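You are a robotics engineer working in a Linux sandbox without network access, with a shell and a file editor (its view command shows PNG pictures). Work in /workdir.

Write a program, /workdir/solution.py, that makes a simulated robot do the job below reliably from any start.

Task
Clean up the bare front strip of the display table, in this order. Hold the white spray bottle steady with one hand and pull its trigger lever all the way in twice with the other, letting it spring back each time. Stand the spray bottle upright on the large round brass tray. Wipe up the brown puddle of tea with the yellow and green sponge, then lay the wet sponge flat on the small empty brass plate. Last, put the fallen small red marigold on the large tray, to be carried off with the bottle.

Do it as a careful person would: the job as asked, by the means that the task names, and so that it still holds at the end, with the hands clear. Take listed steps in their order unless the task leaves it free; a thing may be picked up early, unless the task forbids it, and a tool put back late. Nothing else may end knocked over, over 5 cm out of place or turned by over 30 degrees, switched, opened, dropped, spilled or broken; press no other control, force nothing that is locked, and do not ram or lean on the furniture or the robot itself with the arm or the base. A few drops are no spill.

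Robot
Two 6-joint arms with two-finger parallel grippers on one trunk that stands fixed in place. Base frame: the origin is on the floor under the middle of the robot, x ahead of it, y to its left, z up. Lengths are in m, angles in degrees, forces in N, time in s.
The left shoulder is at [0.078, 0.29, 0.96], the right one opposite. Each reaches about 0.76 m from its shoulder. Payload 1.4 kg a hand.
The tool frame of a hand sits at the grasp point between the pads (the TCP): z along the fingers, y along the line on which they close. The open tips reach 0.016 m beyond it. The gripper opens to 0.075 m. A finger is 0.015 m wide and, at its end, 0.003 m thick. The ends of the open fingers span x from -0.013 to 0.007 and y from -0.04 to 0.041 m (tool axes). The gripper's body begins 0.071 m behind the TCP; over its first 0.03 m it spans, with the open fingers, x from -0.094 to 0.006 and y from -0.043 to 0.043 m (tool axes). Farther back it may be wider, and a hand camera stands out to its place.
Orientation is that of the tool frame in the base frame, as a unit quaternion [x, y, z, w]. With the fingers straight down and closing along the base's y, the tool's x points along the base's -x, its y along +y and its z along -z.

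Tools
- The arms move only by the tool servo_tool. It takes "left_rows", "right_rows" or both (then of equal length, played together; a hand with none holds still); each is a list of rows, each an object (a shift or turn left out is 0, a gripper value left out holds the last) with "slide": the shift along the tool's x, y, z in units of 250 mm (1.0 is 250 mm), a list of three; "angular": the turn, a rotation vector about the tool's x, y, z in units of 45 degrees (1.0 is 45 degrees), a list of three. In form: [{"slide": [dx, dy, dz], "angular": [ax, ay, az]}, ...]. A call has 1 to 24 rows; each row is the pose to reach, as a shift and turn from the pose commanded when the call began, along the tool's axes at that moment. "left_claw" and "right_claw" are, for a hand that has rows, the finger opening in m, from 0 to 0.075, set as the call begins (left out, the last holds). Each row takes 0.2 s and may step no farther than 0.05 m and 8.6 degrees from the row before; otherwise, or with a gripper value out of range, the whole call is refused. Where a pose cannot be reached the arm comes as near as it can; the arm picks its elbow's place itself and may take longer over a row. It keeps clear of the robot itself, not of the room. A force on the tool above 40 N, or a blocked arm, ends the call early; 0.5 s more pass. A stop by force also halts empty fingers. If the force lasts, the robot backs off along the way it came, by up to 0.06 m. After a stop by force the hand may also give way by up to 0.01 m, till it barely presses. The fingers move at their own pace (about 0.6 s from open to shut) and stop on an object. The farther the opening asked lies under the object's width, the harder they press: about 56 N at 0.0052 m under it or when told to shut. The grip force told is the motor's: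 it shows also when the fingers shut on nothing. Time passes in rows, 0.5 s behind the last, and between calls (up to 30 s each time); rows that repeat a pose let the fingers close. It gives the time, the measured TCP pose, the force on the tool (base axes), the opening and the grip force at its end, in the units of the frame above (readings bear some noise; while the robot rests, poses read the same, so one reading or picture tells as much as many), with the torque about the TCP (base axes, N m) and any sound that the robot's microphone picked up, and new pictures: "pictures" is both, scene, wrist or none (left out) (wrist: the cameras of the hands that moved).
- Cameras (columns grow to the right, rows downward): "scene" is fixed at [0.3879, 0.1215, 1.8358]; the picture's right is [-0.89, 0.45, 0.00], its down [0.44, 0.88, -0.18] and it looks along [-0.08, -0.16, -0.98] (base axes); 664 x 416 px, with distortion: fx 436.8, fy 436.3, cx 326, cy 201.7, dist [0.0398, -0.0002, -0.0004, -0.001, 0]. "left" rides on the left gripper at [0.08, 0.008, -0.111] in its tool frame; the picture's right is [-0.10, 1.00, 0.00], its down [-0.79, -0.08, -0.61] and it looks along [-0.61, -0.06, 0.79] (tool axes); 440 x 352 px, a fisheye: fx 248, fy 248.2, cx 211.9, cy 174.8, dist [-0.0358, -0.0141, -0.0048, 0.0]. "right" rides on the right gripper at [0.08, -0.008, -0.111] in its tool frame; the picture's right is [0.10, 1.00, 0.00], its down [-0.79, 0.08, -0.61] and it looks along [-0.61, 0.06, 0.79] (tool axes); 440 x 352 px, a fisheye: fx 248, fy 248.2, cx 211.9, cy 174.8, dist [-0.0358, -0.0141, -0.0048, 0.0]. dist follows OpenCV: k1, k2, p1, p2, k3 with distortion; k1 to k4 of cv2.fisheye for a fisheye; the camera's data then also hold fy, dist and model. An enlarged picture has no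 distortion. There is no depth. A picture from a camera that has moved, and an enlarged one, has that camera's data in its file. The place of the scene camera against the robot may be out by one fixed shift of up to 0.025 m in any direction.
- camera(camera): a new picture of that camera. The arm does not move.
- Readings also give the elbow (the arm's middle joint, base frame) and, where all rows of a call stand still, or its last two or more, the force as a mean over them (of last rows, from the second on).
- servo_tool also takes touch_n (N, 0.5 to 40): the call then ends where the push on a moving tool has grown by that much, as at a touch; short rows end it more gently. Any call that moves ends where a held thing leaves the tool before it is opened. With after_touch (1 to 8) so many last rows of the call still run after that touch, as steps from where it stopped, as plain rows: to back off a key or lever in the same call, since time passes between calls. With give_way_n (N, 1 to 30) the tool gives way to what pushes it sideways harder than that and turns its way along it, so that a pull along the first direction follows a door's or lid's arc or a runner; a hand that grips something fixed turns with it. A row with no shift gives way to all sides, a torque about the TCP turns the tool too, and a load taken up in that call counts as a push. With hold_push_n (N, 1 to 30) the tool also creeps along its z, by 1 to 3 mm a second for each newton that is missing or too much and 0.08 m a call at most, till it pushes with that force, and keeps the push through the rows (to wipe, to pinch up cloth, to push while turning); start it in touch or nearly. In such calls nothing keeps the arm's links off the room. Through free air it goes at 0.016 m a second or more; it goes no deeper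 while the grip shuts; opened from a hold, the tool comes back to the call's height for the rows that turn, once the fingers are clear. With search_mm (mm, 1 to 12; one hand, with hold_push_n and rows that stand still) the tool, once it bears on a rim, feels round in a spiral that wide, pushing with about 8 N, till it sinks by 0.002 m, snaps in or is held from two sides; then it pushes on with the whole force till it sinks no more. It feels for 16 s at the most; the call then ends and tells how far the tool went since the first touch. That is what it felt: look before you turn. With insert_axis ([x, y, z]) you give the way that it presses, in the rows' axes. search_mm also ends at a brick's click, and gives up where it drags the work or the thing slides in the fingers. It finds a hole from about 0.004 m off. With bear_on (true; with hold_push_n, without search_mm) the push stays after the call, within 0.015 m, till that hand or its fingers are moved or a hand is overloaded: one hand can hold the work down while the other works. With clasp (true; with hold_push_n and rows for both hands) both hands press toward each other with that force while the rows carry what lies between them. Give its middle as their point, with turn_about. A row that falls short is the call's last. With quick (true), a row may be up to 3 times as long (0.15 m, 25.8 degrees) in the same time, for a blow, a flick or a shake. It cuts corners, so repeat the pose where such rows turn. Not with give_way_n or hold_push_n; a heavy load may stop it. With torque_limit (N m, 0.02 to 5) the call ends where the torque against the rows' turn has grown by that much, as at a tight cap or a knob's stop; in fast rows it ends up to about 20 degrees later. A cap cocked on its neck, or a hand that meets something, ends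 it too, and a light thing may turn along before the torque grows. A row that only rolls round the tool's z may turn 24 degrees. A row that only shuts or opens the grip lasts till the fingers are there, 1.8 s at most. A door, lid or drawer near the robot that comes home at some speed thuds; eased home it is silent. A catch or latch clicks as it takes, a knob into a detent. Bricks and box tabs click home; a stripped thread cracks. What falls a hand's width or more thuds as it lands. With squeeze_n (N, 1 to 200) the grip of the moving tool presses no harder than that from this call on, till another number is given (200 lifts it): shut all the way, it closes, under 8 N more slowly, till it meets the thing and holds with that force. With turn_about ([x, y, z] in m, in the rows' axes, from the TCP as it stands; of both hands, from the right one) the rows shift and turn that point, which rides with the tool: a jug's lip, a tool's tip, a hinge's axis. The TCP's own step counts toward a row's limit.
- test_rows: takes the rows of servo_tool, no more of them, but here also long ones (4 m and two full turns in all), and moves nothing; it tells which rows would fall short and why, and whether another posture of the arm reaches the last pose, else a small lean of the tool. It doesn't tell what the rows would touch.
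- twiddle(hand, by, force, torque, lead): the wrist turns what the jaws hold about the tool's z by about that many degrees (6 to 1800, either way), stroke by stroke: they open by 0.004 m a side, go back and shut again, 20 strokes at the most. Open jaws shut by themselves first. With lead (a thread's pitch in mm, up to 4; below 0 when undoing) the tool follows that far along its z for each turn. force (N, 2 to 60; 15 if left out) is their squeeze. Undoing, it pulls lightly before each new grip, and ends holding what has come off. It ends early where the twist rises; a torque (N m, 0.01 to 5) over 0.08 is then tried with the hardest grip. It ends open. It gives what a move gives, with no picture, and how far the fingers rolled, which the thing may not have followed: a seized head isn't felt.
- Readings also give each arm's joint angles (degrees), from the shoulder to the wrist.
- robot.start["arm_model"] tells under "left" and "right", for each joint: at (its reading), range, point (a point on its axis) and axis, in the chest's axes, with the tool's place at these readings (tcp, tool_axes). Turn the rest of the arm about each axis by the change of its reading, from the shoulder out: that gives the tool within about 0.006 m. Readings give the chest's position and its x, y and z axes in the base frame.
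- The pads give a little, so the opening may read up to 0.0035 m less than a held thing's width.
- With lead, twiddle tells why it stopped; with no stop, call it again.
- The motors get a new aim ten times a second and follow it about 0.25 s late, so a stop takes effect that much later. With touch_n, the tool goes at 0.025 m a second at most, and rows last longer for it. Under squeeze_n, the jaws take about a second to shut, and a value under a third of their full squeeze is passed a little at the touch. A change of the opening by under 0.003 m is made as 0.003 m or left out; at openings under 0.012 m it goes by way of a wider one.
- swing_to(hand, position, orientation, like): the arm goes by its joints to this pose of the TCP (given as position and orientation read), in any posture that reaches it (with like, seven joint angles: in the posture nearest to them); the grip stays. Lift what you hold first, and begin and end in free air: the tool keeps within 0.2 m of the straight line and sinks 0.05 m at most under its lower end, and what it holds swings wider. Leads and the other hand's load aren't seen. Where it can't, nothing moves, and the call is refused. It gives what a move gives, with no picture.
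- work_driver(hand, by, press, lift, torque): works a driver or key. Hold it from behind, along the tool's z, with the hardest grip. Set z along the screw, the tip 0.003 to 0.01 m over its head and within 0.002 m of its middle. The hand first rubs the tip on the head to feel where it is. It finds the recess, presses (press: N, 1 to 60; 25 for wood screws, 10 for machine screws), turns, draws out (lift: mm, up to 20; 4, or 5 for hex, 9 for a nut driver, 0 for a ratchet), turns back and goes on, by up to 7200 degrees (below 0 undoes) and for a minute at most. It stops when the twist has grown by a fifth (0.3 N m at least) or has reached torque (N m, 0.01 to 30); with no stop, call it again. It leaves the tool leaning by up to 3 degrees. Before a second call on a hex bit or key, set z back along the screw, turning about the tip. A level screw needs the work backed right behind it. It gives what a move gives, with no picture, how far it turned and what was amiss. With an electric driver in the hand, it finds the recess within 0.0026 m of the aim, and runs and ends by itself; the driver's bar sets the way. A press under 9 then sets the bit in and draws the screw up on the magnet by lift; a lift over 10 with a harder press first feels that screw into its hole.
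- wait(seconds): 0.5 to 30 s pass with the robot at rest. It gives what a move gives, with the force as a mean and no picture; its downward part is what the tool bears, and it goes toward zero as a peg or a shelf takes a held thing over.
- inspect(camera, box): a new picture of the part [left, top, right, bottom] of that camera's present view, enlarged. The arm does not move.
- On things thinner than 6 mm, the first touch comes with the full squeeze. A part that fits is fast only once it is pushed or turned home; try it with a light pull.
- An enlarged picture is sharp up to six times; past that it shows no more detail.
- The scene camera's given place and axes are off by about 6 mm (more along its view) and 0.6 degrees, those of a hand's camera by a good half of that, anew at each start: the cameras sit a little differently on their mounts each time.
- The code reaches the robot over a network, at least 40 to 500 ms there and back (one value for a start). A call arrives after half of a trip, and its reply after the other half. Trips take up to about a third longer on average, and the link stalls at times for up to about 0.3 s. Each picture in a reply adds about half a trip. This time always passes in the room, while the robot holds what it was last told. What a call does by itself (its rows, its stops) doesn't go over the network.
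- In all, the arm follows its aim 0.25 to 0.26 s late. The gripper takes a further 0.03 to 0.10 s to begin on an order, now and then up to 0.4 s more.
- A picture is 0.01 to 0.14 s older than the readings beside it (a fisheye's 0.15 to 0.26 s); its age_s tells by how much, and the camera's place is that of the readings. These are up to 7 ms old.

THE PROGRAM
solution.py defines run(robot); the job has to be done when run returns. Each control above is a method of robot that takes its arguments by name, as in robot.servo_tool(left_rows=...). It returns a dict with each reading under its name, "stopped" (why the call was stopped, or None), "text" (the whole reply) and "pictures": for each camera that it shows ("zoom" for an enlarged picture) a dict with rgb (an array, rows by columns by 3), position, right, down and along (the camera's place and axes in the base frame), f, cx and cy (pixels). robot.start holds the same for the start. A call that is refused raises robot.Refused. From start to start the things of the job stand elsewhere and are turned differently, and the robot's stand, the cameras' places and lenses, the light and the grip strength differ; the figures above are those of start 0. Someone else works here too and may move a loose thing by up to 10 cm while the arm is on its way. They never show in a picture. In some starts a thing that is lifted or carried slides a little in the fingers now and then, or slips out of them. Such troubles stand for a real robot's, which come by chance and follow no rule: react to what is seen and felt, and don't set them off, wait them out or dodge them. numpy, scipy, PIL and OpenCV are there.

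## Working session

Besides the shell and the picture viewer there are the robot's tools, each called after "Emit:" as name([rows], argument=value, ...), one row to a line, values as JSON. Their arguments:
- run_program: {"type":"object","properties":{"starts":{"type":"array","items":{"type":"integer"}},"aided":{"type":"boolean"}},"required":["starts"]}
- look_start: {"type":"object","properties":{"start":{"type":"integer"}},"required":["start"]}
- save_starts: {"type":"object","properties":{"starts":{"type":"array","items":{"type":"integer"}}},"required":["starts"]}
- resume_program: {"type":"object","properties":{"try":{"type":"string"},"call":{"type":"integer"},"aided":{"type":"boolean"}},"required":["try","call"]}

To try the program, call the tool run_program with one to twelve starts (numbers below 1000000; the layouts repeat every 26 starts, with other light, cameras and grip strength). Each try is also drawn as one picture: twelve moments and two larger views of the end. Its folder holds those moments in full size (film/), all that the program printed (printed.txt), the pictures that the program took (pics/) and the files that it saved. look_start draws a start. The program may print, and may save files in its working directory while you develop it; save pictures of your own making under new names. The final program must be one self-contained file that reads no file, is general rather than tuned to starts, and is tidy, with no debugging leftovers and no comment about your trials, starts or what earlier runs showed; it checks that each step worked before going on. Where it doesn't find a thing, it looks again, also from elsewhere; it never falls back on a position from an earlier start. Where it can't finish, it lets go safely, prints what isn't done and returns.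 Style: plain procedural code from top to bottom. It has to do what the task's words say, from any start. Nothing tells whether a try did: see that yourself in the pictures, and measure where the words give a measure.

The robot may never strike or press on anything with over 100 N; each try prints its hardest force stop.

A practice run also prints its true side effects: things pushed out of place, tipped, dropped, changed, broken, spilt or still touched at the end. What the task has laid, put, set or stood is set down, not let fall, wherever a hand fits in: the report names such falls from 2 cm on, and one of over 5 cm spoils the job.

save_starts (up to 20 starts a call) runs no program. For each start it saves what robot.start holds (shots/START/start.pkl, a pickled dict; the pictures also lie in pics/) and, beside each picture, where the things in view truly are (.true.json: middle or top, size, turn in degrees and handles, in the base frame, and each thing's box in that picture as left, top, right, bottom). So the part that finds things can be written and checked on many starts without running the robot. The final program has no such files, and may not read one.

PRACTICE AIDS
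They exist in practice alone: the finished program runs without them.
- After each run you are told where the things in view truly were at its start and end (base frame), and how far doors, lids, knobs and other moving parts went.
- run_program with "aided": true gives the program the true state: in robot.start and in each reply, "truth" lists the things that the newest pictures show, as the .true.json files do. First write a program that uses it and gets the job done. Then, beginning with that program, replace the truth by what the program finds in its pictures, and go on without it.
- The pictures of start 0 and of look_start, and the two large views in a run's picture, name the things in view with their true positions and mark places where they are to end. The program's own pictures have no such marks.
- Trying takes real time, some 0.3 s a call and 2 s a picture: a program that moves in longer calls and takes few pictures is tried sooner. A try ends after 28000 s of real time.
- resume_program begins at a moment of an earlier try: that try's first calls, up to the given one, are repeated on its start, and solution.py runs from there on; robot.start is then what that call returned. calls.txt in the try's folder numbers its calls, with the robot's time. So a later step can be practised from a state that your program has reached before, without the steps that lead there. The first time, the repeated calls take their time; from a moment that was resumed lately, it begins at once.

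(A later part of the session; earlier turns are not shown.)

```bash
cd /workdir && cat dev/p3_task.py
```

```text
def look(robot, camera, around=None, half=0.08):
    """A new picture; with `around`, enlarged to `half` metres on each side of that point."""
    view = robot.camera(camera=camera)["pictures"][camera]
    if camera in SIDE and mount[camera] is None and gap(camera) > 0.07:
        mount[camera] = mount_error(view, *tool(camera), gap(camera))
    if around is not None:
        middle, size = project(view, around), half * scale_at(view, around)
        limit = np.array(view["rgb"].shape[1::-1])
        box = np.r_[np.clip(middle - size, 0, limit - 40), np.clip(middle + size, 40, limit)]
        view = robot.inspect(camera=camera, box=[int(edge) for edge in box])["pictures"]["zoom"]
    if camera in SIDE:
        error = np.zeros(3) if mount[camera] is None else mount[camera]
        view = dict(view, position=view["position"] + tool(camera)[1] @ error, hand=(*tool(camera), gap(camera)))
    return amplified(dict(view, camera=camera), balance[camera])


def search(robot, find, near=None):
    """What `find` makes of the first view in which it succeeds: from above, from above again, then from each hand."""
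    for camera, around in (("scene", None), ("scene", near), ("left", None), ("right", None)):
        if camera in SIDE:
            fold_to(robot, camera, -25 * SIDE[camera])
        found = find(look(robot, camera, around, 0.2))
        note("search", find.__name__, camera, found)
        if camera in SIDE:
            park(robot, camera)
        if found:
            return dict(found, camera=camera)
    return None


def find_bottle(robot, view):
    """The standing bottle, confirmed in an enlarged picture."""
    tried = []
    for guess, _ in bottle_from_above(view):
        if len(tried) < 3 and all(apart(guess, other) > 0.08 for other in tried):
            tried.append(guess)
            found = standing_bottle(look(robot, view["camera"], guess - 0.03 * UP, 0.16), guess)
            note("candidate", found)
            if found:
                return found
    return None


def search_bottle(robot):
    return search(robot, lambda view: find_bottle(robot, view))


def apart(first, second):
    return np.linalg.norm((first - second)[:2])


def for_hand(hand, thing):
    """Where this hand's readings put a thing: the fixed camera and each arm are a little off."""
    return thing["place"] + shift[hand] * (thing["camera"] == "scene")


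def learn_shift(hand, seen, place):
    """Take the hand's offset from a thing seen both ways, if it is one that the mounts and joints can explain."""
    if seen["camera"] == "scene" and apart(place, seen["place"]) < 0.07:
        shift[hand] = (place - seen["place"]) * [1, 1, 0]
    note("shift", hand, shift[hand])


def let_go(robot, hand, away, opening=0.075):
    """Open the fingers and draw the hand back."""
    grip(robot, hand, opening)
    move(robot, hand, tool(hand)[0] + away)


def look_at_head(robot, hand, place):
    """An enlarged picture of the bottle's top, brightened if it is dark."""
    view = look(robot, hand, place + 0.012 * UP)
    return amplified(view, np.clip(190 / max(1, np.percentile(view["rgb"].max(-1), 95)), 1, 2))


def bottle_near(robot, hand, place, yaw):
    found = bottle_from_hand(look_at_head(robot, hand, place), place, yaw)
    note("bottle_near", hand, found)
    return found if found and found["match"][0] > 0.5 and found["match"][1] > 0.15 else None


def leans(bottle):
    """Whether the bottle stands askew by more than the camera that saw it may err."""
    return np.linalg.norm(bottle["lean"]) > (4 if bottle["camera"] == "scene" else 12)


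def roll_to(lean, azimuth):
    """The roll that sets a hand square to an upright thing that its own camera sees with this lean."""
    return np.clip(lean @ heading(azimuth), -6, 6)


def head_point(place, yaw):
    return place + 0.008 * heading(yaw) + 0.039 * UP


def head_leeway(hand, place, azimuth, pitch):
    if abs(wrap(azimuth - outward(hand, place))) > 85:
        return -90
    return min(leeway(hand, head_point(place, azimuth) - back * heading(azimuth), attitude(azimuth, pitch))
               for back in (0.0, 0.11))


def lift_leeway(place, pitch):
    return head_leeway("left", place + 0.04 * UP, outward("left", place), pitch)


def plan_head_grip(bottle, tried):
    """The hand, azimuth and pitch for taking the bottle by its head: the left hand if it can, and not at full stretch.

    Grips like those already `tried` count for less."""
    lift = {pitch: lift_leeway(bottle["place"], pitch) for pitch in (25, 15)}
    options = []
    for hand, facing, skew, pitch in product(SIDE, (0, 180), range(-24, 25, 6), lift):
        azimuth = wrap(bottle["yaw"] + facing + skew)
        spare = head_leeway(hand, bottle["place"], azimuth, pitch)
        if hand == "left":
            spare, cost = min(spare, lift[pitch]), 7 * sum(other[::2] == (hand, pitch) for other in tried)
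        else:
            cost = 15 + 30 * sum(other[0] == hand for other in tried)
        if spare > 6:
            options.append((cost + abs(skew) + 0.8 * (25 - pitch) + 2.5 * max(0, EASY_REACH - spare), hand, azimuth, pitch))
    return min(options)[1:] if options else None


def take_bottle(robot, hand, seen, azimuth, pitch):
    """Home in on the bottle's head and grip it by its flat sides, the hand leaning as the bottle does."""
    place, yaw, tilt = for_hand(hand, seen), seen["yaw"], seen["lean"] * leans(seen)
    reach(robot, hand, head_point(place, yaw) - 0.13 * heading(azimuth), attitude(azimuth, pitch), 0.0, claw=0.075)
    if seen["camera"] == "scene":
        again = find_bottle(robot, look(robot, "scene"))
        if again and (apart(again["place"], seen["place"]) > 0.012 or abs(wrap(again["yaw"] - yaw)) > 12):
            return None
    for slack, agreed in ((0.08, 0), (0.035, 0.015), (0.03, 0.015), (0.02, 0.02)):
        near = bottle_near(robot, hand, place, yaw)
        if near is None or apart(near["place"], place) > slack:
            return None
        back = 0.085 * (apart(near["place"], place) > agreed)
        place, roll = near["place"], roll_to(near["lean"] - tilt, azimuth)
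        head, axes = place + turn(tilt) @ head_point(0, near["yaw"]), turn(tilt) @ attitude(azimuth, pitch, roll)
        if not settle(robot, hand, head - back * heading(azimuth), axes):
            let_go(robot, hand, -0.06 * heading(azimuth))
            return None
        if not back:
            break
    grip(robot, hand, 0.0, 6, squeeze_n=200)
    if not 0.017 < gap(hand) < 0.03:
        let_go(robot, hand, -0.1 * heading(azimuth))
        return None
    facing = 180 * (abs(wrap(yaw - azimuth)) > 90)
    place = tool(hand)[0] - head_point(0, azimuth + facing)
    learn_shift(hand, seen, place)
    note("peek")
    return dict(hand=hand, place=place, azimuth=azimuth, share=0, facing=facing, pitch=pitch,
                roll=roll, swerve=azimuth - outward(hand, place))


def hold_pose(bottle, place, azimuth):
    """The pose of the hand on the upright bottle with its collar at `place` and the fingers pointing to `azimuth`.

    The roll measured at the grip counts for less the farther the wrist has turned since."""
    turned = azimuth - outward(bottle["hand"], place) - bottle["swerve"]
    roll = bottle["roll"] * max(0, np.cos(np.radians(turned)))
    return head_point(place, azimuth + bottle["facing"]), attitude(azimuth, bottle["pitch"], roll)


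def lead_bottle(robot, bottle, *legs):
    """Lead the held bottle along legs of (collar place, azimuth, share of its weight borne, rows), easing each one.

    True if it got there and is still held."""
    hand, state, waypoints = bottle["hand"], np.r_[bottle["place"], bottle["azimuth"], bottle["share"]], []
    for place, azimuth, share, rows in legs:
        start, end = state, np.r_[place, azimuth, share]
        for part in np.arange(1, rows + 1) / rows:
            state = start + (end - start) * (part - np.sin(2 * np.pi * part) / 12)
            waypoints.append(braced(hand, *hold_pose(bottle, state[:3], state[3]), state[4] * BOTTLE_WEIGHT))
    bottle.update(place=state[:3], azimuth=state[3], share=state[4])
    arrived = command(robot, hand, waypoints, 0.049, 8.4)
    note("peek")
    return arrived and gap(hand) > 0.015


def spin_bottle(robot, bottle, place, azimuth):
    """Turn the held bottle where it stands, or slide it to a place nearby, with part of its weight taken off."""
    rows = 2 + int(abs(azimuth - bottle["azimuth"]) / 5 + apart(place, bottle["place"]) / 0.008)
    return lead_bottle(robot, bottle, (bottle["place"], bottle["azimuth"], 0.4, 3), (place, azimuth, 0.4, rows),
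                       (place, azimuth, 0, 3))


def release_bottle(robot, bottle, height):
    """Bring the hand square over the bottle's foot, the collar at `height`, and only then let go."""
    hand = bottle["hand"]
    for _ in range(3):
        place, axes = tool(hand)
        azimuth = azimuth_of(axes[:, 1]) - 90
        lean = axes @ hold_pose(bottle, place, azimuth)[1].T
        foot = place - lean @ head_point(COLLAR * UP, azimuth + bottle["facing"])
        note("release", turn_of(lean), foot)
        if gap(hand) < 0.015 or (np.linalg.norm(turn_of(lean)) < 3 and foot[2] + COLLAR < height + 0.012):
            break
        command(robot, hand, [hold_pose(bottle, np.r_[foot[:2], height - 0.003], azimuth)], 0.01, 2)
        note("peek")
    let_go(robot, hand, -0.11 * heading(azimuth))


def turn_for_left(robot, bottle):
    """With the right hand, turn the bottle, and draw it nearer if need be, so that the left hand can take it."""
    toward = -heading(outward("left", bottle["place"]))
    place = next(bottle["place"] + way * toward for way in np.arange(0, 0.3, 0.02)
                 if lift_leeway(bottle["place"] + way * toward, 15) > EASY_REACH or way > 0.15)
    azimuth = max(range(-60, 11, 5), key=lambda option: min(head_leeway("left", place, option, 15),
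                                                            head_leeway("right", place, option, bottle["pitch"])))
    spin_bottle(robot, bottle, place, azimuth)
    release_bottle(robot, bottle, place[2])


def lever_point(place, yaw, azimuth):
    """Between the neck and the lever, low enough for the fingers to pass under the head."""
    return place + 0.016 * heading(yaw) - 0.024 * UP - 0.007 * heading(azimuth)


def lever_is_back(robot, near):
    view = whitened(look_at_head(robot, "right", near["place"]), near["place"], near["yaw"])
    found = fit_bottle(view, near["place"], near["yaw"], [0.008, 0.008, 0.008, 3, 3, 3, 20], 10.0)
    note("lever", found and found["pulled"], found and found["match"])
    return found is not None and found["pulled"] < 8


def pull_trigger(robot, bottle):
    """With the right hand, pinch the lever against the neck of the held bottle and let it spring back, till twice done."""
    place = bottle["place"] - shift["left"] + shift["right"]
    yaw, azimuth = bottle["azimuth"] + bottle["facing"], bottle["azimuth"] + 90
    start = lever_point(place, yaw, azimuth) - 0.11 * heading(azimuth)
    pitch = next((pitch for pitch in (0, 5, 10, 15) if leeway("right", start, attitude(azimuth, pitch)) > 3), 20)
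    reach(robot, "right", start, attitude(azimuth, pitch), 0.0, claw=0.075)
    for back in (0.06, 0.035, 0.0):
        near = bottle_near(robot, "right", place, yaw)
        if near is None:
            break
        place, square = near["place"], azimuth + np.clip(wrap(near["yaw"] - yaw), -6, 6)
        axes = turn(5 * np.cross(heading(yaw), UP)) @ attitude(square, pitch, roll_to(near["lean"], square))
        if not settle(robot, "right", lever_point(place, near["yaw"], square) - back * heading(square), axes, 0.0015):
            break
    else:
        shift["right"] = (place - bottle["place"] + shift["left"]) * [1, 1, 0]
        while room["pulls"] < 2 and gap("left") > 0.015:
            grip(robot, "right", 0.0, 8, squeeze_n=200)
            pulled = now["heard"] == "click" or 0.04 < gap("right") < 0.055
            grip(robot, "right", 0.075, 6)
            room["pulls"] += pulled
            if not (pulled and lever_is_back(robot, near)):
                break
    let_go(robot, "right", -0.1 * heading(azimuth))
    park(robot, "right")


def carry_to_tray(robot, bottle):
    """Lift the held bottle over the tray, see that the tray is still there, and stand the bottle off its middle.

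    Gives the collar's height at which to let go."""
    height, place = bottle["place"][2], bottle["place"]
    tray = find_tray(look(robot, "scene"))
    tray = dict(tray, camera="scene") if tray else room["tray"]
    legs = [(place + 0.04 * UP, bottle["azimuth"], 1.05, 7)]
    for _ in range(3):
        azimuth = outward("left", tray["place"]) - 30
        goal = np.r_[for_hand("left", tray)[:2], height + DISH_FLOOR] + 0.009 * heading(azimuth + 90)
        rows = min(17, 5 + int(apart(goal, bottle["place"]) / 0.02))
        note("goal", goal, azimuth)
        if not lead_bottle(robot, bottle, *legs, (goal + 0.035 * UP, azimuth, 1, rows)):
            return height
        legs, again = [], find_tray(look(robot, "scene"))
        note("tray again", again)
        if again is None or apart(again["place"], tray["place"]) < 0.015:
            break
        tray = dict(again, camera="scene")
    lead_bottle(robot, bottle, (goal - 0.01 * UP, azimuth, 1, 12), (goal - 0.003 * UP, azimuth, 0, 8))
    room["bottle"] = dict(place=goal - shift["left"], yaw=azimuth + bottle["facing"], camera="scene")
    return goal[2]


def stands_on(tray, bottle):
    foot = ring(0.053, 0.029, 0, 2.6) @ turn(UP * bottle["yaw"]).T + bottle["place"]
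    note("foot reach", max(apart(point, tray["place"]) for point in foot))
    return not leans(bottle) and max(apart(point, tray["place"]) for point in foot) < TRAY[0] - 0.016


def do_bottle(robot):
    """Pull the trigger twice and stand the bottle on the tray."""
    note("watch", "spray bottle")
    tried = []
    for attempts_left in range(7, -1, -1):
        seen, tray = search_bottle(robot), search(robot, find_tray)
        if seen is None or tray is None:
            return False
        room["tray"] = tray
        room["bottle"] = seen if room["pulls"] >= 2 and stands_on(tray, seen) else None
        if room["bottle"]:
            return True
        plan = plan_head_grip(seen, tried)
        note("plan", plan)
        if plan is None or not attempts_left:
            return False
        tried.append(plan)
        hand = plan[0]
        bottle = take_bottle(robot, hand, seen, *plan[1:])
        if bottle and hand == "right":
            turn_for_left(robot, bottle)
        elif bottle:
            height = bottle["place"][2]
            if spin_bottle(robot, bottle, bottle["place"], outward(hand, bottle["place"])):
                for _ in range(2):
                    if room["pulls"] < 2:
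                        pull_trigger(robot, bottle)
                if room["pulls"] >= 2:
                    height = carry_to_tray(robot, bottle)
            release_bottle(robot, bottle, height)
< truncated lines 319-370 >
...own(robot, hand, height, opening=0.075):
    """Lower what the hand holds till it rests, let go and draw back."""
    place, axes = tool(hand)
    if holding(robot, hand):
        settle(robot, hand, np.r_[place[:2], height + 0.006], axes, 0.003, 2, 0.008)
        move(robot, hand, np.r_[place[:2], height - 0.003], step=0.005)
    note("peek")
    let_go(robot, hand, 0.06 * UP - 0.03 * axes[:, 2], opening)


def plan_sponge_grip(sponge, offsets):
    """Across the sponge, at a pitch that also lets the right hand reach the places at these offsets from it."""
    facing = outward("right", sponge["place"])
    azimuth = facing + wrap(sponge["yaw"] - facing, 180)
    poses = [(sponge["place"], azimuth)]
    for place in sponge["place"] + offsets:
        poses.append((place + 0.04 * heading(outward("right", place)), outward("right", place)))
    spare = {pitch: min(leeway("right", np.r_[place[:2], TABLE + height], attitude(way, pitch))
                        for place, way in poses for height in (0.02, 0.06)) for pitch in range(45, 91, 5)}
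    pitch = max(spare, key=lambda option: min(spare[option], 10) - 0.1 * abs(option - 70))
    return (azimuth, pitch) if spare[pitch] > -4 else None


def plan_wipe(tea, others, pitch):
    """The middle, radius and hand azimuth of a circling wipe that covers the tea and spares the (place, radius) `others`."""
    middle, tea = (tea.min(0) + tea.max(0)) / 2, tea[::1 + len(tea) // 600]
    points = np.vstack([tea] + [place for place, _ in others])[:, :2]
    offsets = np.stack(np.meshgrid(*[np.arange(-0.04, 0.041, 0.005)] * 2), -1).reshape(-1, 2)
    options = []
    for swerve in range(-45, 61, 15):
        azimuth = outward("right", middle) + swerve
        room_left = min(leeway("right", middle + extreme, attitude(azimuth, pitch))
                        for extreme in (0.04 * heading(azimuth - swerve) + 0.06 * UP, np.array([-0.03, 0, 0.01])))
        local = (points - (middle[:2] + offsets)[:, None]) @ turn(UP * azimuth)[:2, :2]
        outside = np.linalg.norm(np.maximum(np.abs(local) - np.array(SPONGE[:2]) / 2 + 0.007, 0), axis=-1) - 0.007
        for radius in (0.02, 0.025, 0.03):
            cover = radius - outside[:, :len(tea)].max(1)
            clear = (outside[:, len(tea):] - [size for _, size in others]).min(1, initial=1) - radius
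            score = (2 * np.minimum(cover, 0.015) + np.minimum(clear, 0.012) - 0.03 * np.linalg.norm(offsets, axis=1)
                     - 0.1 * radius - 1e-5 * abs(swerve) + 0.002 * min(room_left - 6, 0))
            options.append((score.max(), *(middle[:2] + offsets[score.argmax()]), radius, azimuth))
    _, x, y, radius, azimuth = max(options)
    return np.array([x, y, TABLE]), radius, azimuth


def wipe(robot, middle, radius, axes, height):
    """Press the sponge down lightly and circle it twice, the command led out by as much as the sponge trails it."""
    start = np.r_[middle[:2], height]
    if not carry(robot, "right", start + 0.025 * UP, axes):
        return False
    centre, commanded = aim["right"][0] + start - tool("right")[0], aim["right"][1]
    command(robot, "right", [(centre - 0.012 * UP, commanded)], 0.008)
    centre[2], trail = min(centre[2], aim["right"][0][2] + tool("right")[0][2] - height + 0.012) - 0.012, 0.015
    for _ in range(2):
        lap = [(centre + np.hypot(radius, trail) * heading(angle), commanded) for angle in range(0, 451, 20)]
        if not command(robot, "right", lap, 0.015):
            return False
        trail = np.clip(apart(tool("right")[0] - start, aim["right"][0] - centre), 0.005, 0.03)
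        note("trail", trail, apart(tool("right")[0], start))
        note("peek")
    command(robot, "right", [(centre, commanded), (centre + 0.04 * UP, commanded)], 0.012)
    return holding(robot, "right")


def tea_left(robot, solids):
    """What is still wet where the puddle was."""
    puddle = room["puddle"]
    tea, places = tea_map(without(look(robot, "scene", puddle["place"], 0.13), *solids), 0.045)
    span = np.linalg.norm(puddle["points"] - puddle["place"], axis=1).max() + 0.025
    return places[tea & (np.linalg.norm(places - puddle["place"], axis=-1) < span)]


def wipe_dry(robot, others, solids, pitch, height, aside):
    """Wipe, hold the sponge `aside` to see what is left, and wipe that, till no more than drops remain."""
    tea = room["puddle"]["points"]
    for drops in (12, 40, 80, 140, 200, 200):
        middle, radius, azimuth = plan_wipe(tea, others, pitch)
        note("wipe", middle, radius, azimuth)
        middle = for_hand("right", dict(room["puddle"], place=middle))
        if not (wipe(robot, middle, radius, attitude(azimuth, pitch), height) and carry(robot, "right", *aside, 0.008)):
            return False
        tea = tea_left(robot, solids)
        note("tea left", len(tea))
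        if len(tea) < drops:
            return True
    return False


def centre_on_plate(robot, place, axes):
    """Bring the held sponge over the middle of the plate as the hand's own camera sees it."""
    held = sponge_pad(-0.034, 0.016) * [1.15, 1.2, 1] @ turn(UP * azimuth_of(axes[:, 2])).T
    for _ in range(2):
        near = find_plate(dict(without(look(robot, "right"), held + tool("right")[0]), near=place))
        note("plate near", near)
        if near is None or not carry(robot, "right", np.r_[near["place"][:2], place[2] - 0.01], axes, 0.003):
            break


def do_sponge(robot):
    """Once the bottle has been stood on the tray, wipe up the tea and lay the sponge on the plate."""
    note("watch", "sponge")
    if room["bottle"] is None:
        return False
    for attempts_left in range(8, -1, -1):
        sponge, plate = search(robot, find_sponge), search(robot, find_plate)
        if sponge is None or plate is None:
            return False
        if room["dry"] and apart(sponge["place"], plate["place"]) < 0.011 + 0.002 * room["laid"]:
            return True
        marigold = search(robot, find_marigold)
        others = [(room["tray"]["place"], TRAY[0]), (plate["place"], PLATE[0])]
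        others += [(marigold["place"], 0.016)] if marigold else []
        solids = [pillar(place, radius + 0.008, 0.03) for place, radius in others]
        solids += [pillar(room["bottle"]["place"], 0.065, 0.28), pillar(plate["place"], 0.06, 0.08)]
        room["puddle"] = room["puddle"] or search(
            robot, lambda view: find_puddle(without(view, pillar(sponge["place"], 0.06, 0.034), *solids)))
        if room["puddle"] is None or not attempts_left:
            return False
        offsets = np.array([room["puddle"]["place"], plate["place"]]) - sponge["place"]
        taken = take_from_table(robot, "right", sponge, find_sponge, lambda found: plan_sponge_grip(found, offsets),
                                above=-0.009, wide=0.075, shut=SPONGE[1] - 0.01, squeeze=200)
        if taken:
            height, pitch = taken
            over_plate = (np.r_[for_hand("right", plate)[:2], height + 0.04],
                          attitude(outward("right", plate["place"]), pitch))
            room["dry"] = room["dry"] or wipe_dry(robot, others, solids, pitch, height, over_plate)
            if holding(robot, "right") and carry(robot, "right", *over_plate, 0.008):
                centre_on_plate(robot, *over_plate)
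            set_down(robot, "right", height + DISH_FLOOR)
            room["laid"] += 1
        park(robot, "right")


def overhang(pitch):
    """How far a slanted hand stands out ahead of its TCP."""
    return max(0.012, 0.094 * np.sin(np.radians(pitch)) - 0.071 * np.cos(np.radians(pitch)))


def clear_of(bottle, place, azimuth, pitch):
    """The room between the standing bottle and a slanted hand with its TCP at `place`, as seen from above."""
    spine = (bottle["place"] - place + np.outer([-0.024, 0, 0.024], heading(bottle["yaw"]))) @ turn(UP * azimuth)
    return np.linalg.norm(np.maximum([spine[:, 0] - overhang(pitch), np.abs(spine[:, 1]) - 0.047], 0), axis=0).min() - 0.03


def plan_marigold_grip(place, tray, bottle):
    """The azimuth and pitch that keep the left hand off the bottle and the display, and its fingers off the tray's rim."""
    options = []
    for swerve, pitch in product(range(-60, 121, 10), (50, 45, 40)):
        azimuth = outward("left", place) + swerve
        fingers = [place + side * (MARIGOLD_GAP / 2 + 0.004) * heading(azimuth + 90) for side in (-1, 1)]
        off_rim = min(abs(apart(finger, tray) - TRAY[0]) for finger in fingers)
        off_cloth = room["cloth"] - place[0] - np.abs(heading(azimuth)) @ [overhang(pitch), 0.045, 0]
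        off_bottle = clear_of(bottle, place, azimuth, pitch)
        spare = leeway("left", place + 0.05 * UP, attitude(azimuth, pitch))
        if spare > 4:
            options.append((min(off_bottle, 0.04) + 2 * min(off_rim, 0.025) + min(off_cloth, -0.01)
                            + 0.002 * min(spare, 12) + 0.001 * pitch - 0.0002 * abs(swerve), azimuth, pitch))
    return max(options)[1:] if options else None


def route_is_free(stops, bottle, pitch):
    """Whether the left hand reaches all (place, azimuth) stops and passes the bottle on the way between them."""
    needed = min(0.025, clear_of(bottle, *stops[0], pitch), clear_of(bottle, *stops[-1], pitch)) - 0.003
    return (all(clear_of(bottle, start + (end - start) * part, first + (last - first) * part, pitch) > needed
                for (start, first), (end, last) in zip(stops, stops[1:]) for part in np.linspace(0.05, 1, 20))
            and all(leeway("left", np.r_[place[:2], TABLE + 0.05], attitude(azimuth, pitch)) > 4
                    for place, azimuth in stops[1:]))


def plan_marigold_route(tray, bottle, pitch):
    """Stops that lead the left hand, round the bottle's front if need be, to a roomy spot on the tray."""
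    options = []
    for radius, side, azimuth in product((0.06, 0.068, 0.076), range(-180, 180, 10), range(-60, 81, 10)):
        off_bottle = clear_of(bottle, tray + radius * heading(side), azimuth, pitch)
        options.append((np.interp(off_bottle, [-1, 0.012, 0.035], [-3, 0.036, 0.06]) - 0.4 * radius
                        - 0.0001 * abs(wrap(side + 110)) - 0.00002 * abs(azimuth), radius, side, azimuth))
    place, axes = tool("left")
    for _, radius, side, azimuth in sorted(options, reverse=True)[:400]:
        spot = tray + radius * heading(side)
        detour = [bottle["place"] + 0.125 * heading(bearing) for bearing in (-110, -150, 170, 130)]
        for count in range(5):
            stops = [(stop, azimuth) for stop in (*detour[:count], spot - 0.06 * heading(azimuth), spot)]
            if route_is_free([(place, azimuth_of(axes[:, 2])), *stops], bottle, pitch):
                return stops
    return None


def carry_marigold(robot, tray, bottle, height, pitch):
    """Bring the held marigold over a free spot on the tray, checking the tray's place on the way."""
    stops = plan_marigold_route(tray, bottle, pitch)
    note("route", stops, stops and clear_of(bottle, *stops[-1], pitch))
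    if stops is None:
        return
    (spot, azimuth), height = stops[-1], height + 0.046
    axes = attitude(azimuth, pitch)
    if all(carry(robot, "left", np.r_[place[:2], height], axes, 0.008) for place, _ in stops[:-1]):
        body = drum(0.055, 0.012, 0.15) @ np.diag([1.15, 0.8, 1]) @ turn(UP * bottle["yaw"]).T
        view = without(look(robot, "left"), drum(0.022, -0.025, 0.012) + tool("left")[0],
                       body + np.r_[bottle["place"][:2], TABLE])
        near = find_tray(dict(view, near=tray))
        note("tray near", near, tray)
        carry(robot, "left", np.r_[(spot + (near["place"] - tray if near else 0))[:2], height], axes)


def do_marigold(robot):
    """Once the sponge has been laid down, put the marigold on the tray, beside the bottle."""
    note("watch", "red marigold")
    if room["bottle"] is None or not room["laid"]:
        return False
    for attempts_left in range(7, -1, -1):
        tray, bottle = search(robot, find_tray), search_bottle(robot) or room["bottle"]
        marigold = search(robot, find_marigold, tray and tray["place"])
        if marigold is None or tray is None:
            return False
        if apart(marigold["place"], tray["place"]) < TRAY[0] - 0.014:
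            return True
        if not attempts_left:
            return False

        def scenery():
            return for_hand("left", tray), dict(bottle, place=for_hand("left", bottle))
        taken = take_from_table(robot, "left", marigold, find_marigold,
                                lambda found: plan_marigold_grip(found["place"], *scenery()),
                                above=0.008, wide=MARIGOLD_GAP, shut=0.0, squeeze=6)
        if taken:
            carry_marigold(robot, *scenery(), *taken)
            set_down(robot, "left", taken[0] + DISH_FLOOR, MARIGOLD_GAP)
        park(robot, "left")


def get_ready(robot):
    """Learn each camera's colours and seat, clear the view and find the strip."""
    views = robot.start["pictures"]
    casts = {camera: colour_cast(view, camera) for camera, view in views.items()}
    mount.update({hand: mount_error(views[hand], *tool(hand), gap(hand)) for hand in SIDE})
    for hand in SIDE:
        park(robot, hand)
    cloth = search(robot, lambda view: find_cloth(view, casts[view["camera"]]))
    if cloth:
        room["cloth"] = cloth["place"][0]
        balance.update({camera: colour_gains(view, casts[camera]) for camera, view in views.items()})
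    return cloth is not None


def stand_down(robot):
    """Lower whatever a hand still holds till it touches, let go and draw the arms in."""
    for hand in ("right", "left"):
        aim[hand] = tool(hand)
        if holding(robot, hand) and (hand == "left" or tool(hand)[0][2] < TABLE + 0.1):
            move(robot, hand, tool(hand)[0] - 0.04 * UP, step=0.005, touch_n=10)
        let_go(robot, hand, -0.1 * tool(hand)[1][:, 2])
        park(robot, hand)


def run(robot):
    now.update(robot.start)
    room.update(pulls=0, bottle=None, puddle=None, dry=False, laid=0)
    balance.update(dict.fromkeys(robot.start["pictures"], np.ones(3)))
    for hand in SIDE:
        aim[hand], shift[hand] = tool(hand), np.zeros(3)
    done = set()
    try:
        if get_ready(robot):
            for step in [do_bottle, do_sponge, do_marigold] * 2:
                done.discard(step)
                if step(robot):
                    done.add(step)
    except (robot.Refused, ValueError, cv2.error) as error:
        print("Stopped early:", error)
        stand_down(robot)
    left_over = [text for text, finished in (
        ("pulling the trigger twice", room["pulls"] >= 2), ("standing the bottle on the tray", do_bottle in done),
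        ("wiping up the tea", room["dry"]), ("laying the sponge on the plate", do_sponge in done),
        ("putting the marigold on the tray", do_marigold in done)) if not finished]
    print("Not done, or not seen to be done: " + "; ".join(left_over) if left_over else "The whole job is done.")
```

```bash
cd /workdir && sed -n 315,372p dev/p3_task.py; cat dev/p4_dev.py
```

```text
                        pull_trigger(robot, bottle)
                if room["pulls"] >= 2:
                    height = carry_to_tray(robot, bottle)
            release_bottle(robot, bottle, height)
        park(robot, hand)


def take_from_table(robot, hand, seen, find, plan, above, wide, shut, squeeze):
    """Home in on a thing, close from `wide` to `shut` with the TCP `above` its origin, and lift it a little.

    `plan` gives the azimuth and pitch for a thing, or None. Gives the TCP's height at the grip and the pitch."""
    thing = dict(seen, place=for_hand(hand, seen))
    grasp = plan(thing)
    if grasp is None:
        return None
    hover = thing["place"] + (above + 0.065) * UP - 0.03 * heading(grasp[0])
    reach(robot, hand, hover, attitude(*grasp), 0.08, claw=wide)
    for clearances, slack in (([0.04], 0.025 if seen["camera"] == "scene" else 0.07), ([0.028, 0.015, 0.0], 0.02)):
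        expected, thing = thing["place"], find(dict(look(robot, hand), near=thing["place"]))
        note("near", thing)
        if thing and apart(thing["place"], expected) > slack:
            park(robot, hand)
            again = find(look(robot, "scene"))
            if again and apart(again["place"], seen["place"]) < 0.008:
                learn_shift(hand, seen, thing["place"])
            return None
        grasp = thing and plan(thing)
        if grasp is None:
            return None
        place, axes = thing["place"] + above * UP, attitude(*grasp)
        if not all(settle(robot, hand, place + clearance * UP, axes, 0.0025, 3, 0.01) for clearance in clearances):
            let_go(robot, hand, 0.08 * UP, wide)
            return None
    learn_shift(hand, seen, thing["place"])
    note("peek", hand)
    grip(robot, hand, shut, 10, squeeze_n=squeeze)
    height = tool(hand)[0][2]
    settle(robot, hand, np.r_[place[:2], height + 0.04], axes, 0.006)
    if not holding(robot, hand):
        let_go(robot, hand, 0.05 * UP, wide)
        return None
    note("peek", hand)
    return height, grasp[1]


def holding(robot, hand):
    if now[hand + "_grip_force"] < 1.5:
        grip(robot, hand, None, 2)
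    return gap(hand) > 0.008 and now[hand + "_grip_force"] >= 1.5


def carry(robot, hand, place, axes, within=0.004):
    return settle(robot, hand, place, axes, within, step=0.02) and holding(robot, hand)


def set_down(robot, hand, height, opening=0.075):
    """Lower what the hand holds till it rests, let go and draw back."""
    place, axes = tool(hand)


import pickle
np.set_printoptions(precision=4, suppress=True, linewidth=220)
DATA = []
ROBOT = []
WATCH = ["spray bottle"]
LOG = open("log.txt", "w")


def brief(value):
    if isinstance(value, dict):
        return "{" + " ".join(f"{k}={len(v) if k == 'points' else brief(np.round(v[:2], 1) if k == 'lean' else v)}" for k, v in value.items() if k not in ("hold", "pulled", "axes")) + "}"
    if isinstance(value, (float, np.floating)):
        return f"{value:.4g}"
    if isinstance(value, (tuple, list)):
        return "(" + " ".join(brief(v) for v in value) + ")"
    return str(value)


def note(*what):
    if what[0] == "watch":
        WATCH[:] = what[1:]
        return
    if what[0] == "peek":
        ROBOT[0].camera(camera=what[1] if len(what) > 1 else "scene")
        return
    print("   #", *[brief(w) for w in what], file=LOG, flush=True)


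class Logged:
    def __init__(self, robot):
        self.robot, self.start, self.Refused, self.count = robot, robot.start, robot.Refused, 0

    def __getattr__(self, name):
        def call(**options):
            import inspect
            reply = getattr(self.robot, name)(**options)
            self.count += 1
            who = [f.function for f in inspect.stack()[1:5] if f.function not in ("command", "move", "sweep", "call")][:2]
            text = f"{self.count} {'<'.join(who)}"
            for hand in SIDE:
                if hand + "_rows" in options:
                    rows = options[hand + "_rows"]
                    want = tool(hand)[0] + tool(hand)[1] @ np.array(rows[-1]["slide"]) * 0.25
                    cmd = aim[hand][0] + aim[hand][1] @ np.array(rows[-1]["slide"]) * 0.25
                    axes = Rotation.from_quat(reply[hand + "_orientation"]).as_matrix()
                    text += (f" {hand[0]} n{len(rows)} at {np.array(reply[hand + '_position'])} err {np.round((reply[hand + '_position'] - want) * 1000, 1)}"
                             f" sag {np.round((reply[hand + '_position'] - cmd) * 1000).astype(int)} az {azimuth_of(axes[:, 1]) - 90:.1f} p {-np.degrees(np.arcsin(axes[2, 2])):.1f} r {np.degrees(np.arcsin(axes[2, 1])):.1f}"
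                             f" F {reply[hand + '_contact_force']} gap {reply[hand + '_finger_gap']} {reply[hand + '_grip_force']}")
            if reply.get("stopped"):
                text += " STOP " + str(reply["stopped"])
            extra = [l for l in reply["text"].splitlines() if not l.startswith(("stops so", "left_", "right_", "chest", "time_s", "stopped", "left j", "right j")) and name == "servo_tool"]
            text += " | ".join([""] + extra)[:300]
            if reply.get("pictures"):
                DATA.append(dict(tag=f"{self.count} {name} {options.get('camera')} {who[-1]}", pictures=reply["pictures"], truth=reply.get("truth"),
                                 now={k: v for k, v in now.items() if k not in ("pictures", "truth", "text", "arm_model")}, room=dict(room, **mount), balance=dict(balance)))
                text += f" {name} {options.get('camera')}"
                if name == "camera":
                    for t in reply.get("truth") or []:
                        if t["name"] in WATCH:
                            text += f" T:{t['name'][:5]} {t['centre']} y{t.get('yaw')} t{t.get('tilt')} z{t.get('foot_top_z', [0])[0]}"
                        if t["name"] == "spray bottle trigger" and "spray bottle" in WATCH:
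                            text += f" trig {t['now']}"
            if name != "inspect":
                print(text, file=LOG, flush=True)
            return reply
        return call


plain_run = run


def run(robot):
    try:
        ROBOT.append(Logged(robot))
        plain_run(ROBOT[0])
    finally:
        pickle.dump(DATA, open("data.pkl", "wb"))
        pickle.dump(now["arm_model"], open("arm.pkl", "wb"))
```

```bash
cd /workdir && ls runs/051_start427 runs/051_start427/pics | head -120; grep -n -A14 '^goal\| goal' runs/051_start427/log.txt | cut -c1-260 | head -80
```

```text
runs/051_start427:
arm.pkl
calls.txt
data.pkl
film
film.png
log.txt
pics
printed.txt
solution.py

runs/051_start427/pics:
000_left.json
000_left.png
000_right.json
000_right.png
000_scene.json
000_scene.png
004_scene.json
004_scene.png
005_scene.json
005_scene.png
006_scene.json
006_scene.png
007_zoom.json
007_zoom.png
008_scene.json
008_scene.png
012_scene.json
012_scene.png
013_scene.json
013_scene.png
014_zoom.json
014_zoom.png
015_left.json
015_left.png
016_zoom.json
016_zoom.png
019_left.json
019_left.png
020_zoom.json
020_zoom.png
024_scene.json
024_scene.png
026_scene.json
026_scene.png
029_right.json
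029_right.png
030_zoom.json
030_zoom.png
036_right.json
036_right.png
037_zoom.json
037_zoom.png
041_right.json
041_right.png
042_zoom.json
042_zoom.png
049_right.json
049_right.png
050_zoom.json
050_zoom.png
054_right.json
054_right.png
055_zoom.json
055_zoom.png
060_scene.json
060_scene.png
062_scene.json
062_scene.png
067_scene.json
067_scene.png
068_scene.json
068_scene.png
069_zoom.json
069_zoom.png
070_scene.json
070_scene.png
074_scene.json
074_scene.png
075_scene.json
075_scene.png
076_zoom.json
076_zoom.png
077_left.json
077_left.png
078_zoom.json
078_zoom.png
081_left.json
081_left.png
083_zoom.json
083_zoom.png
088_scene.json
088_scene.png
090_scene.json
090_scene.png
091_scene.json
091_scene.png
094_scene.json
094_scene.png
096_scene.json
096_scene.png
101_scene.json
101_scene.png
102_scene.json
102_scene.png
103_zoom.json
103_zoom.png
104_scene.json
104_scene.png
105_scene.json
105_scene.png
106_scene.json
106_scene.png
107_scene.json
107_scene.png
108_scene.json
108_scene.png
110_right.json
110_right.png
57:   # goal [0.4927 0.3449 1.0045] -24.01
58-52 lead_bottle<carry_to_tray l n24 at [ 0.5916 -0.0749  1.1857] err [  89.9 -420.9   37.8] sag [  82 -416   45] az -36.4 p -2.0 r -5.0 F [-1.7, 0.4, -1.3] gap 0.0 42.7 STOP stopped in row 8 (left hand): the held thing left the tool; the commanded pose is no
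59-53 note<lead_bottle camera scene T:spray [0.585, -0.073, 0.886] y145.0 t2 z0.749 trig -0.0
60-   # release [-10.2658 -13.4527   1.4329] [ 0.6456 -0.1153  0.9365]
61-54 grip<let_go l n5 at [ 0.5916 -0.0749  1.1862] err [0.  0.  0.5] sag [0 0 0] az -36.4 p -2.0 r -5.0 F [-1.7, 1.1, -0.9] gap 0.0748 0.0
62-55 let_go<release_bottle l n6 at [ 0.5052 -0.0119  1.1806] err [ 2.2 -2.2 -5.5] sag [ 2 -2 -5] az -36.4 p -1.1 r -4.9 F [5.8, -5.1, 3.6] gap 0.0748 0.1
63-56 fold_to<park l n24 at [0.1501 0.4954 1.067 ] err [ 1.4  5.1 -3. ] sag [ 1  5 -3] az 64.6 p 60.1 r -0.8 F [1.8, 1.2, 1.7] gap 0.0748 0.1
64-57 look<search camera scene T:spray [0.589, -0.069, 0.885] y145.0 t0 z0.75 trig -0.0
65-58 look<find_bottle camera scene T:spray [0.589, -0.069, 0.885] y145.0 t0 z0.75 trig -0.0
66-   # candidate {place=[ 0.5865 -0.0755  0.969 ] yaw=325.1 lean=[-2.1 -0.8] match=(0.8843 0.9562)}
67-   # search <lambda> scene {place=[ 0.5865 -0.0755  0.969 ] yaw=325.1 lean=[-2.1 -0.8] match=(0.8843 0.9562)}
68-60 look<search camera scene T:spray [0.589, -0.069, 0.885] y145.0 t0 z0.75 trig -0.0
69-   # search find_tray scene {place=[0.4923 0.3454 0.77  ] yaw=-5.599e-06 lean=[0. 0.] match=0.9173}
70-   # foot reach 0.4782
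71-   # plan (left -34.89 15)
--
91:   # goal [0.4871 0.3414 1.0185] -24.01
92-79 lead_bottle<carry_to_tray l n24 at [0.489  0.3406 1.0484] err [  -6.8    4.1 -110.3] sag [ -14    4 -107] az -21.7 p 22.0 r -5.0 F [-1.4, 0.0, -6.3] gap 0.0238 56.8 STOP stopped in row 24 (left hand): the arm was blocked; the commanded pose is now the me
93-80 note<lead_bottle camera scene T:spray [0.463, 0.326, 0.893] y159.0 t9 z0.75 trig -0.0
94-   # release [-0.4139  7.7659 -0.421 ] [0.4468 0.3419 0.7938]
95-81 release_bottle<do_bottle l n4 at [0.4606 0.3422 1.0524] err [6.4 3.3 2.4] sag [6 3 2] az -21.3 p 13.9 r -2.2 F [4.3, 2.1, -0.5] gap 0.0238 57.2
96-82 note<release_bottle camera scene T:spray [0.458, 0.327, 0.891] y160.0 t5 z0.752 trig -0.0
97-   # release [-0.8102 -0.8802  0.0388] [0.4571 0.3415 0.7943]
98-83 grip<let_go l n5 at [0.4669 0.3412 1.077 ] err [ 6.3 -1.  24.6] sag [13  2 27] az -22.6 p 9.1 r 1.7 F [1.8, 0.7, -1.5] gap 0.075 0.0
99-84 let_go<release_bottle l n6 at [0.3675 0.3805 1.0727] err [ 1.7 -2.4  7. ] sag [16  2 23] az -23.2 p 7.6 r 2.5 F [3.9, 4.0, 2.6] gap 0.075 0.0
100-85 fold_to<park l n14 at [0.149  0.4948 1.0697] err [ 0.3  4.5 -0.3] sag [0 4 0] az 64.7 p 59.3 r -0.2 F [1.8, 1.4, 1.8] gap 0.075 0.0
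101-86 look<search camera scene T:spray [0.462, 0.313, 0.889] y163.0 t0 z0.754 trig -0.0
102-87 look<find_bottle camera scene T:spray [0.462, 0.313, 0.889] y163.0 t0 z0.754 trig -0.0
103-   # candidate {place=[0.4554 0.3097 0.969 ] yaw=343.4 lean=[-0.5  0. ] match=(0.8145 0.9395)}
104-   # search <lambda> scene {place=[0.4554 0.3097 0.969 ] yaw=343.4 lean=[-0.5  0. ] match=(0.8145 0.9395)}
105-89 look<search camera scene T:spray [0.462, 0.313, 0.889] y163.0 t0 z0.754 trig -0.0
```

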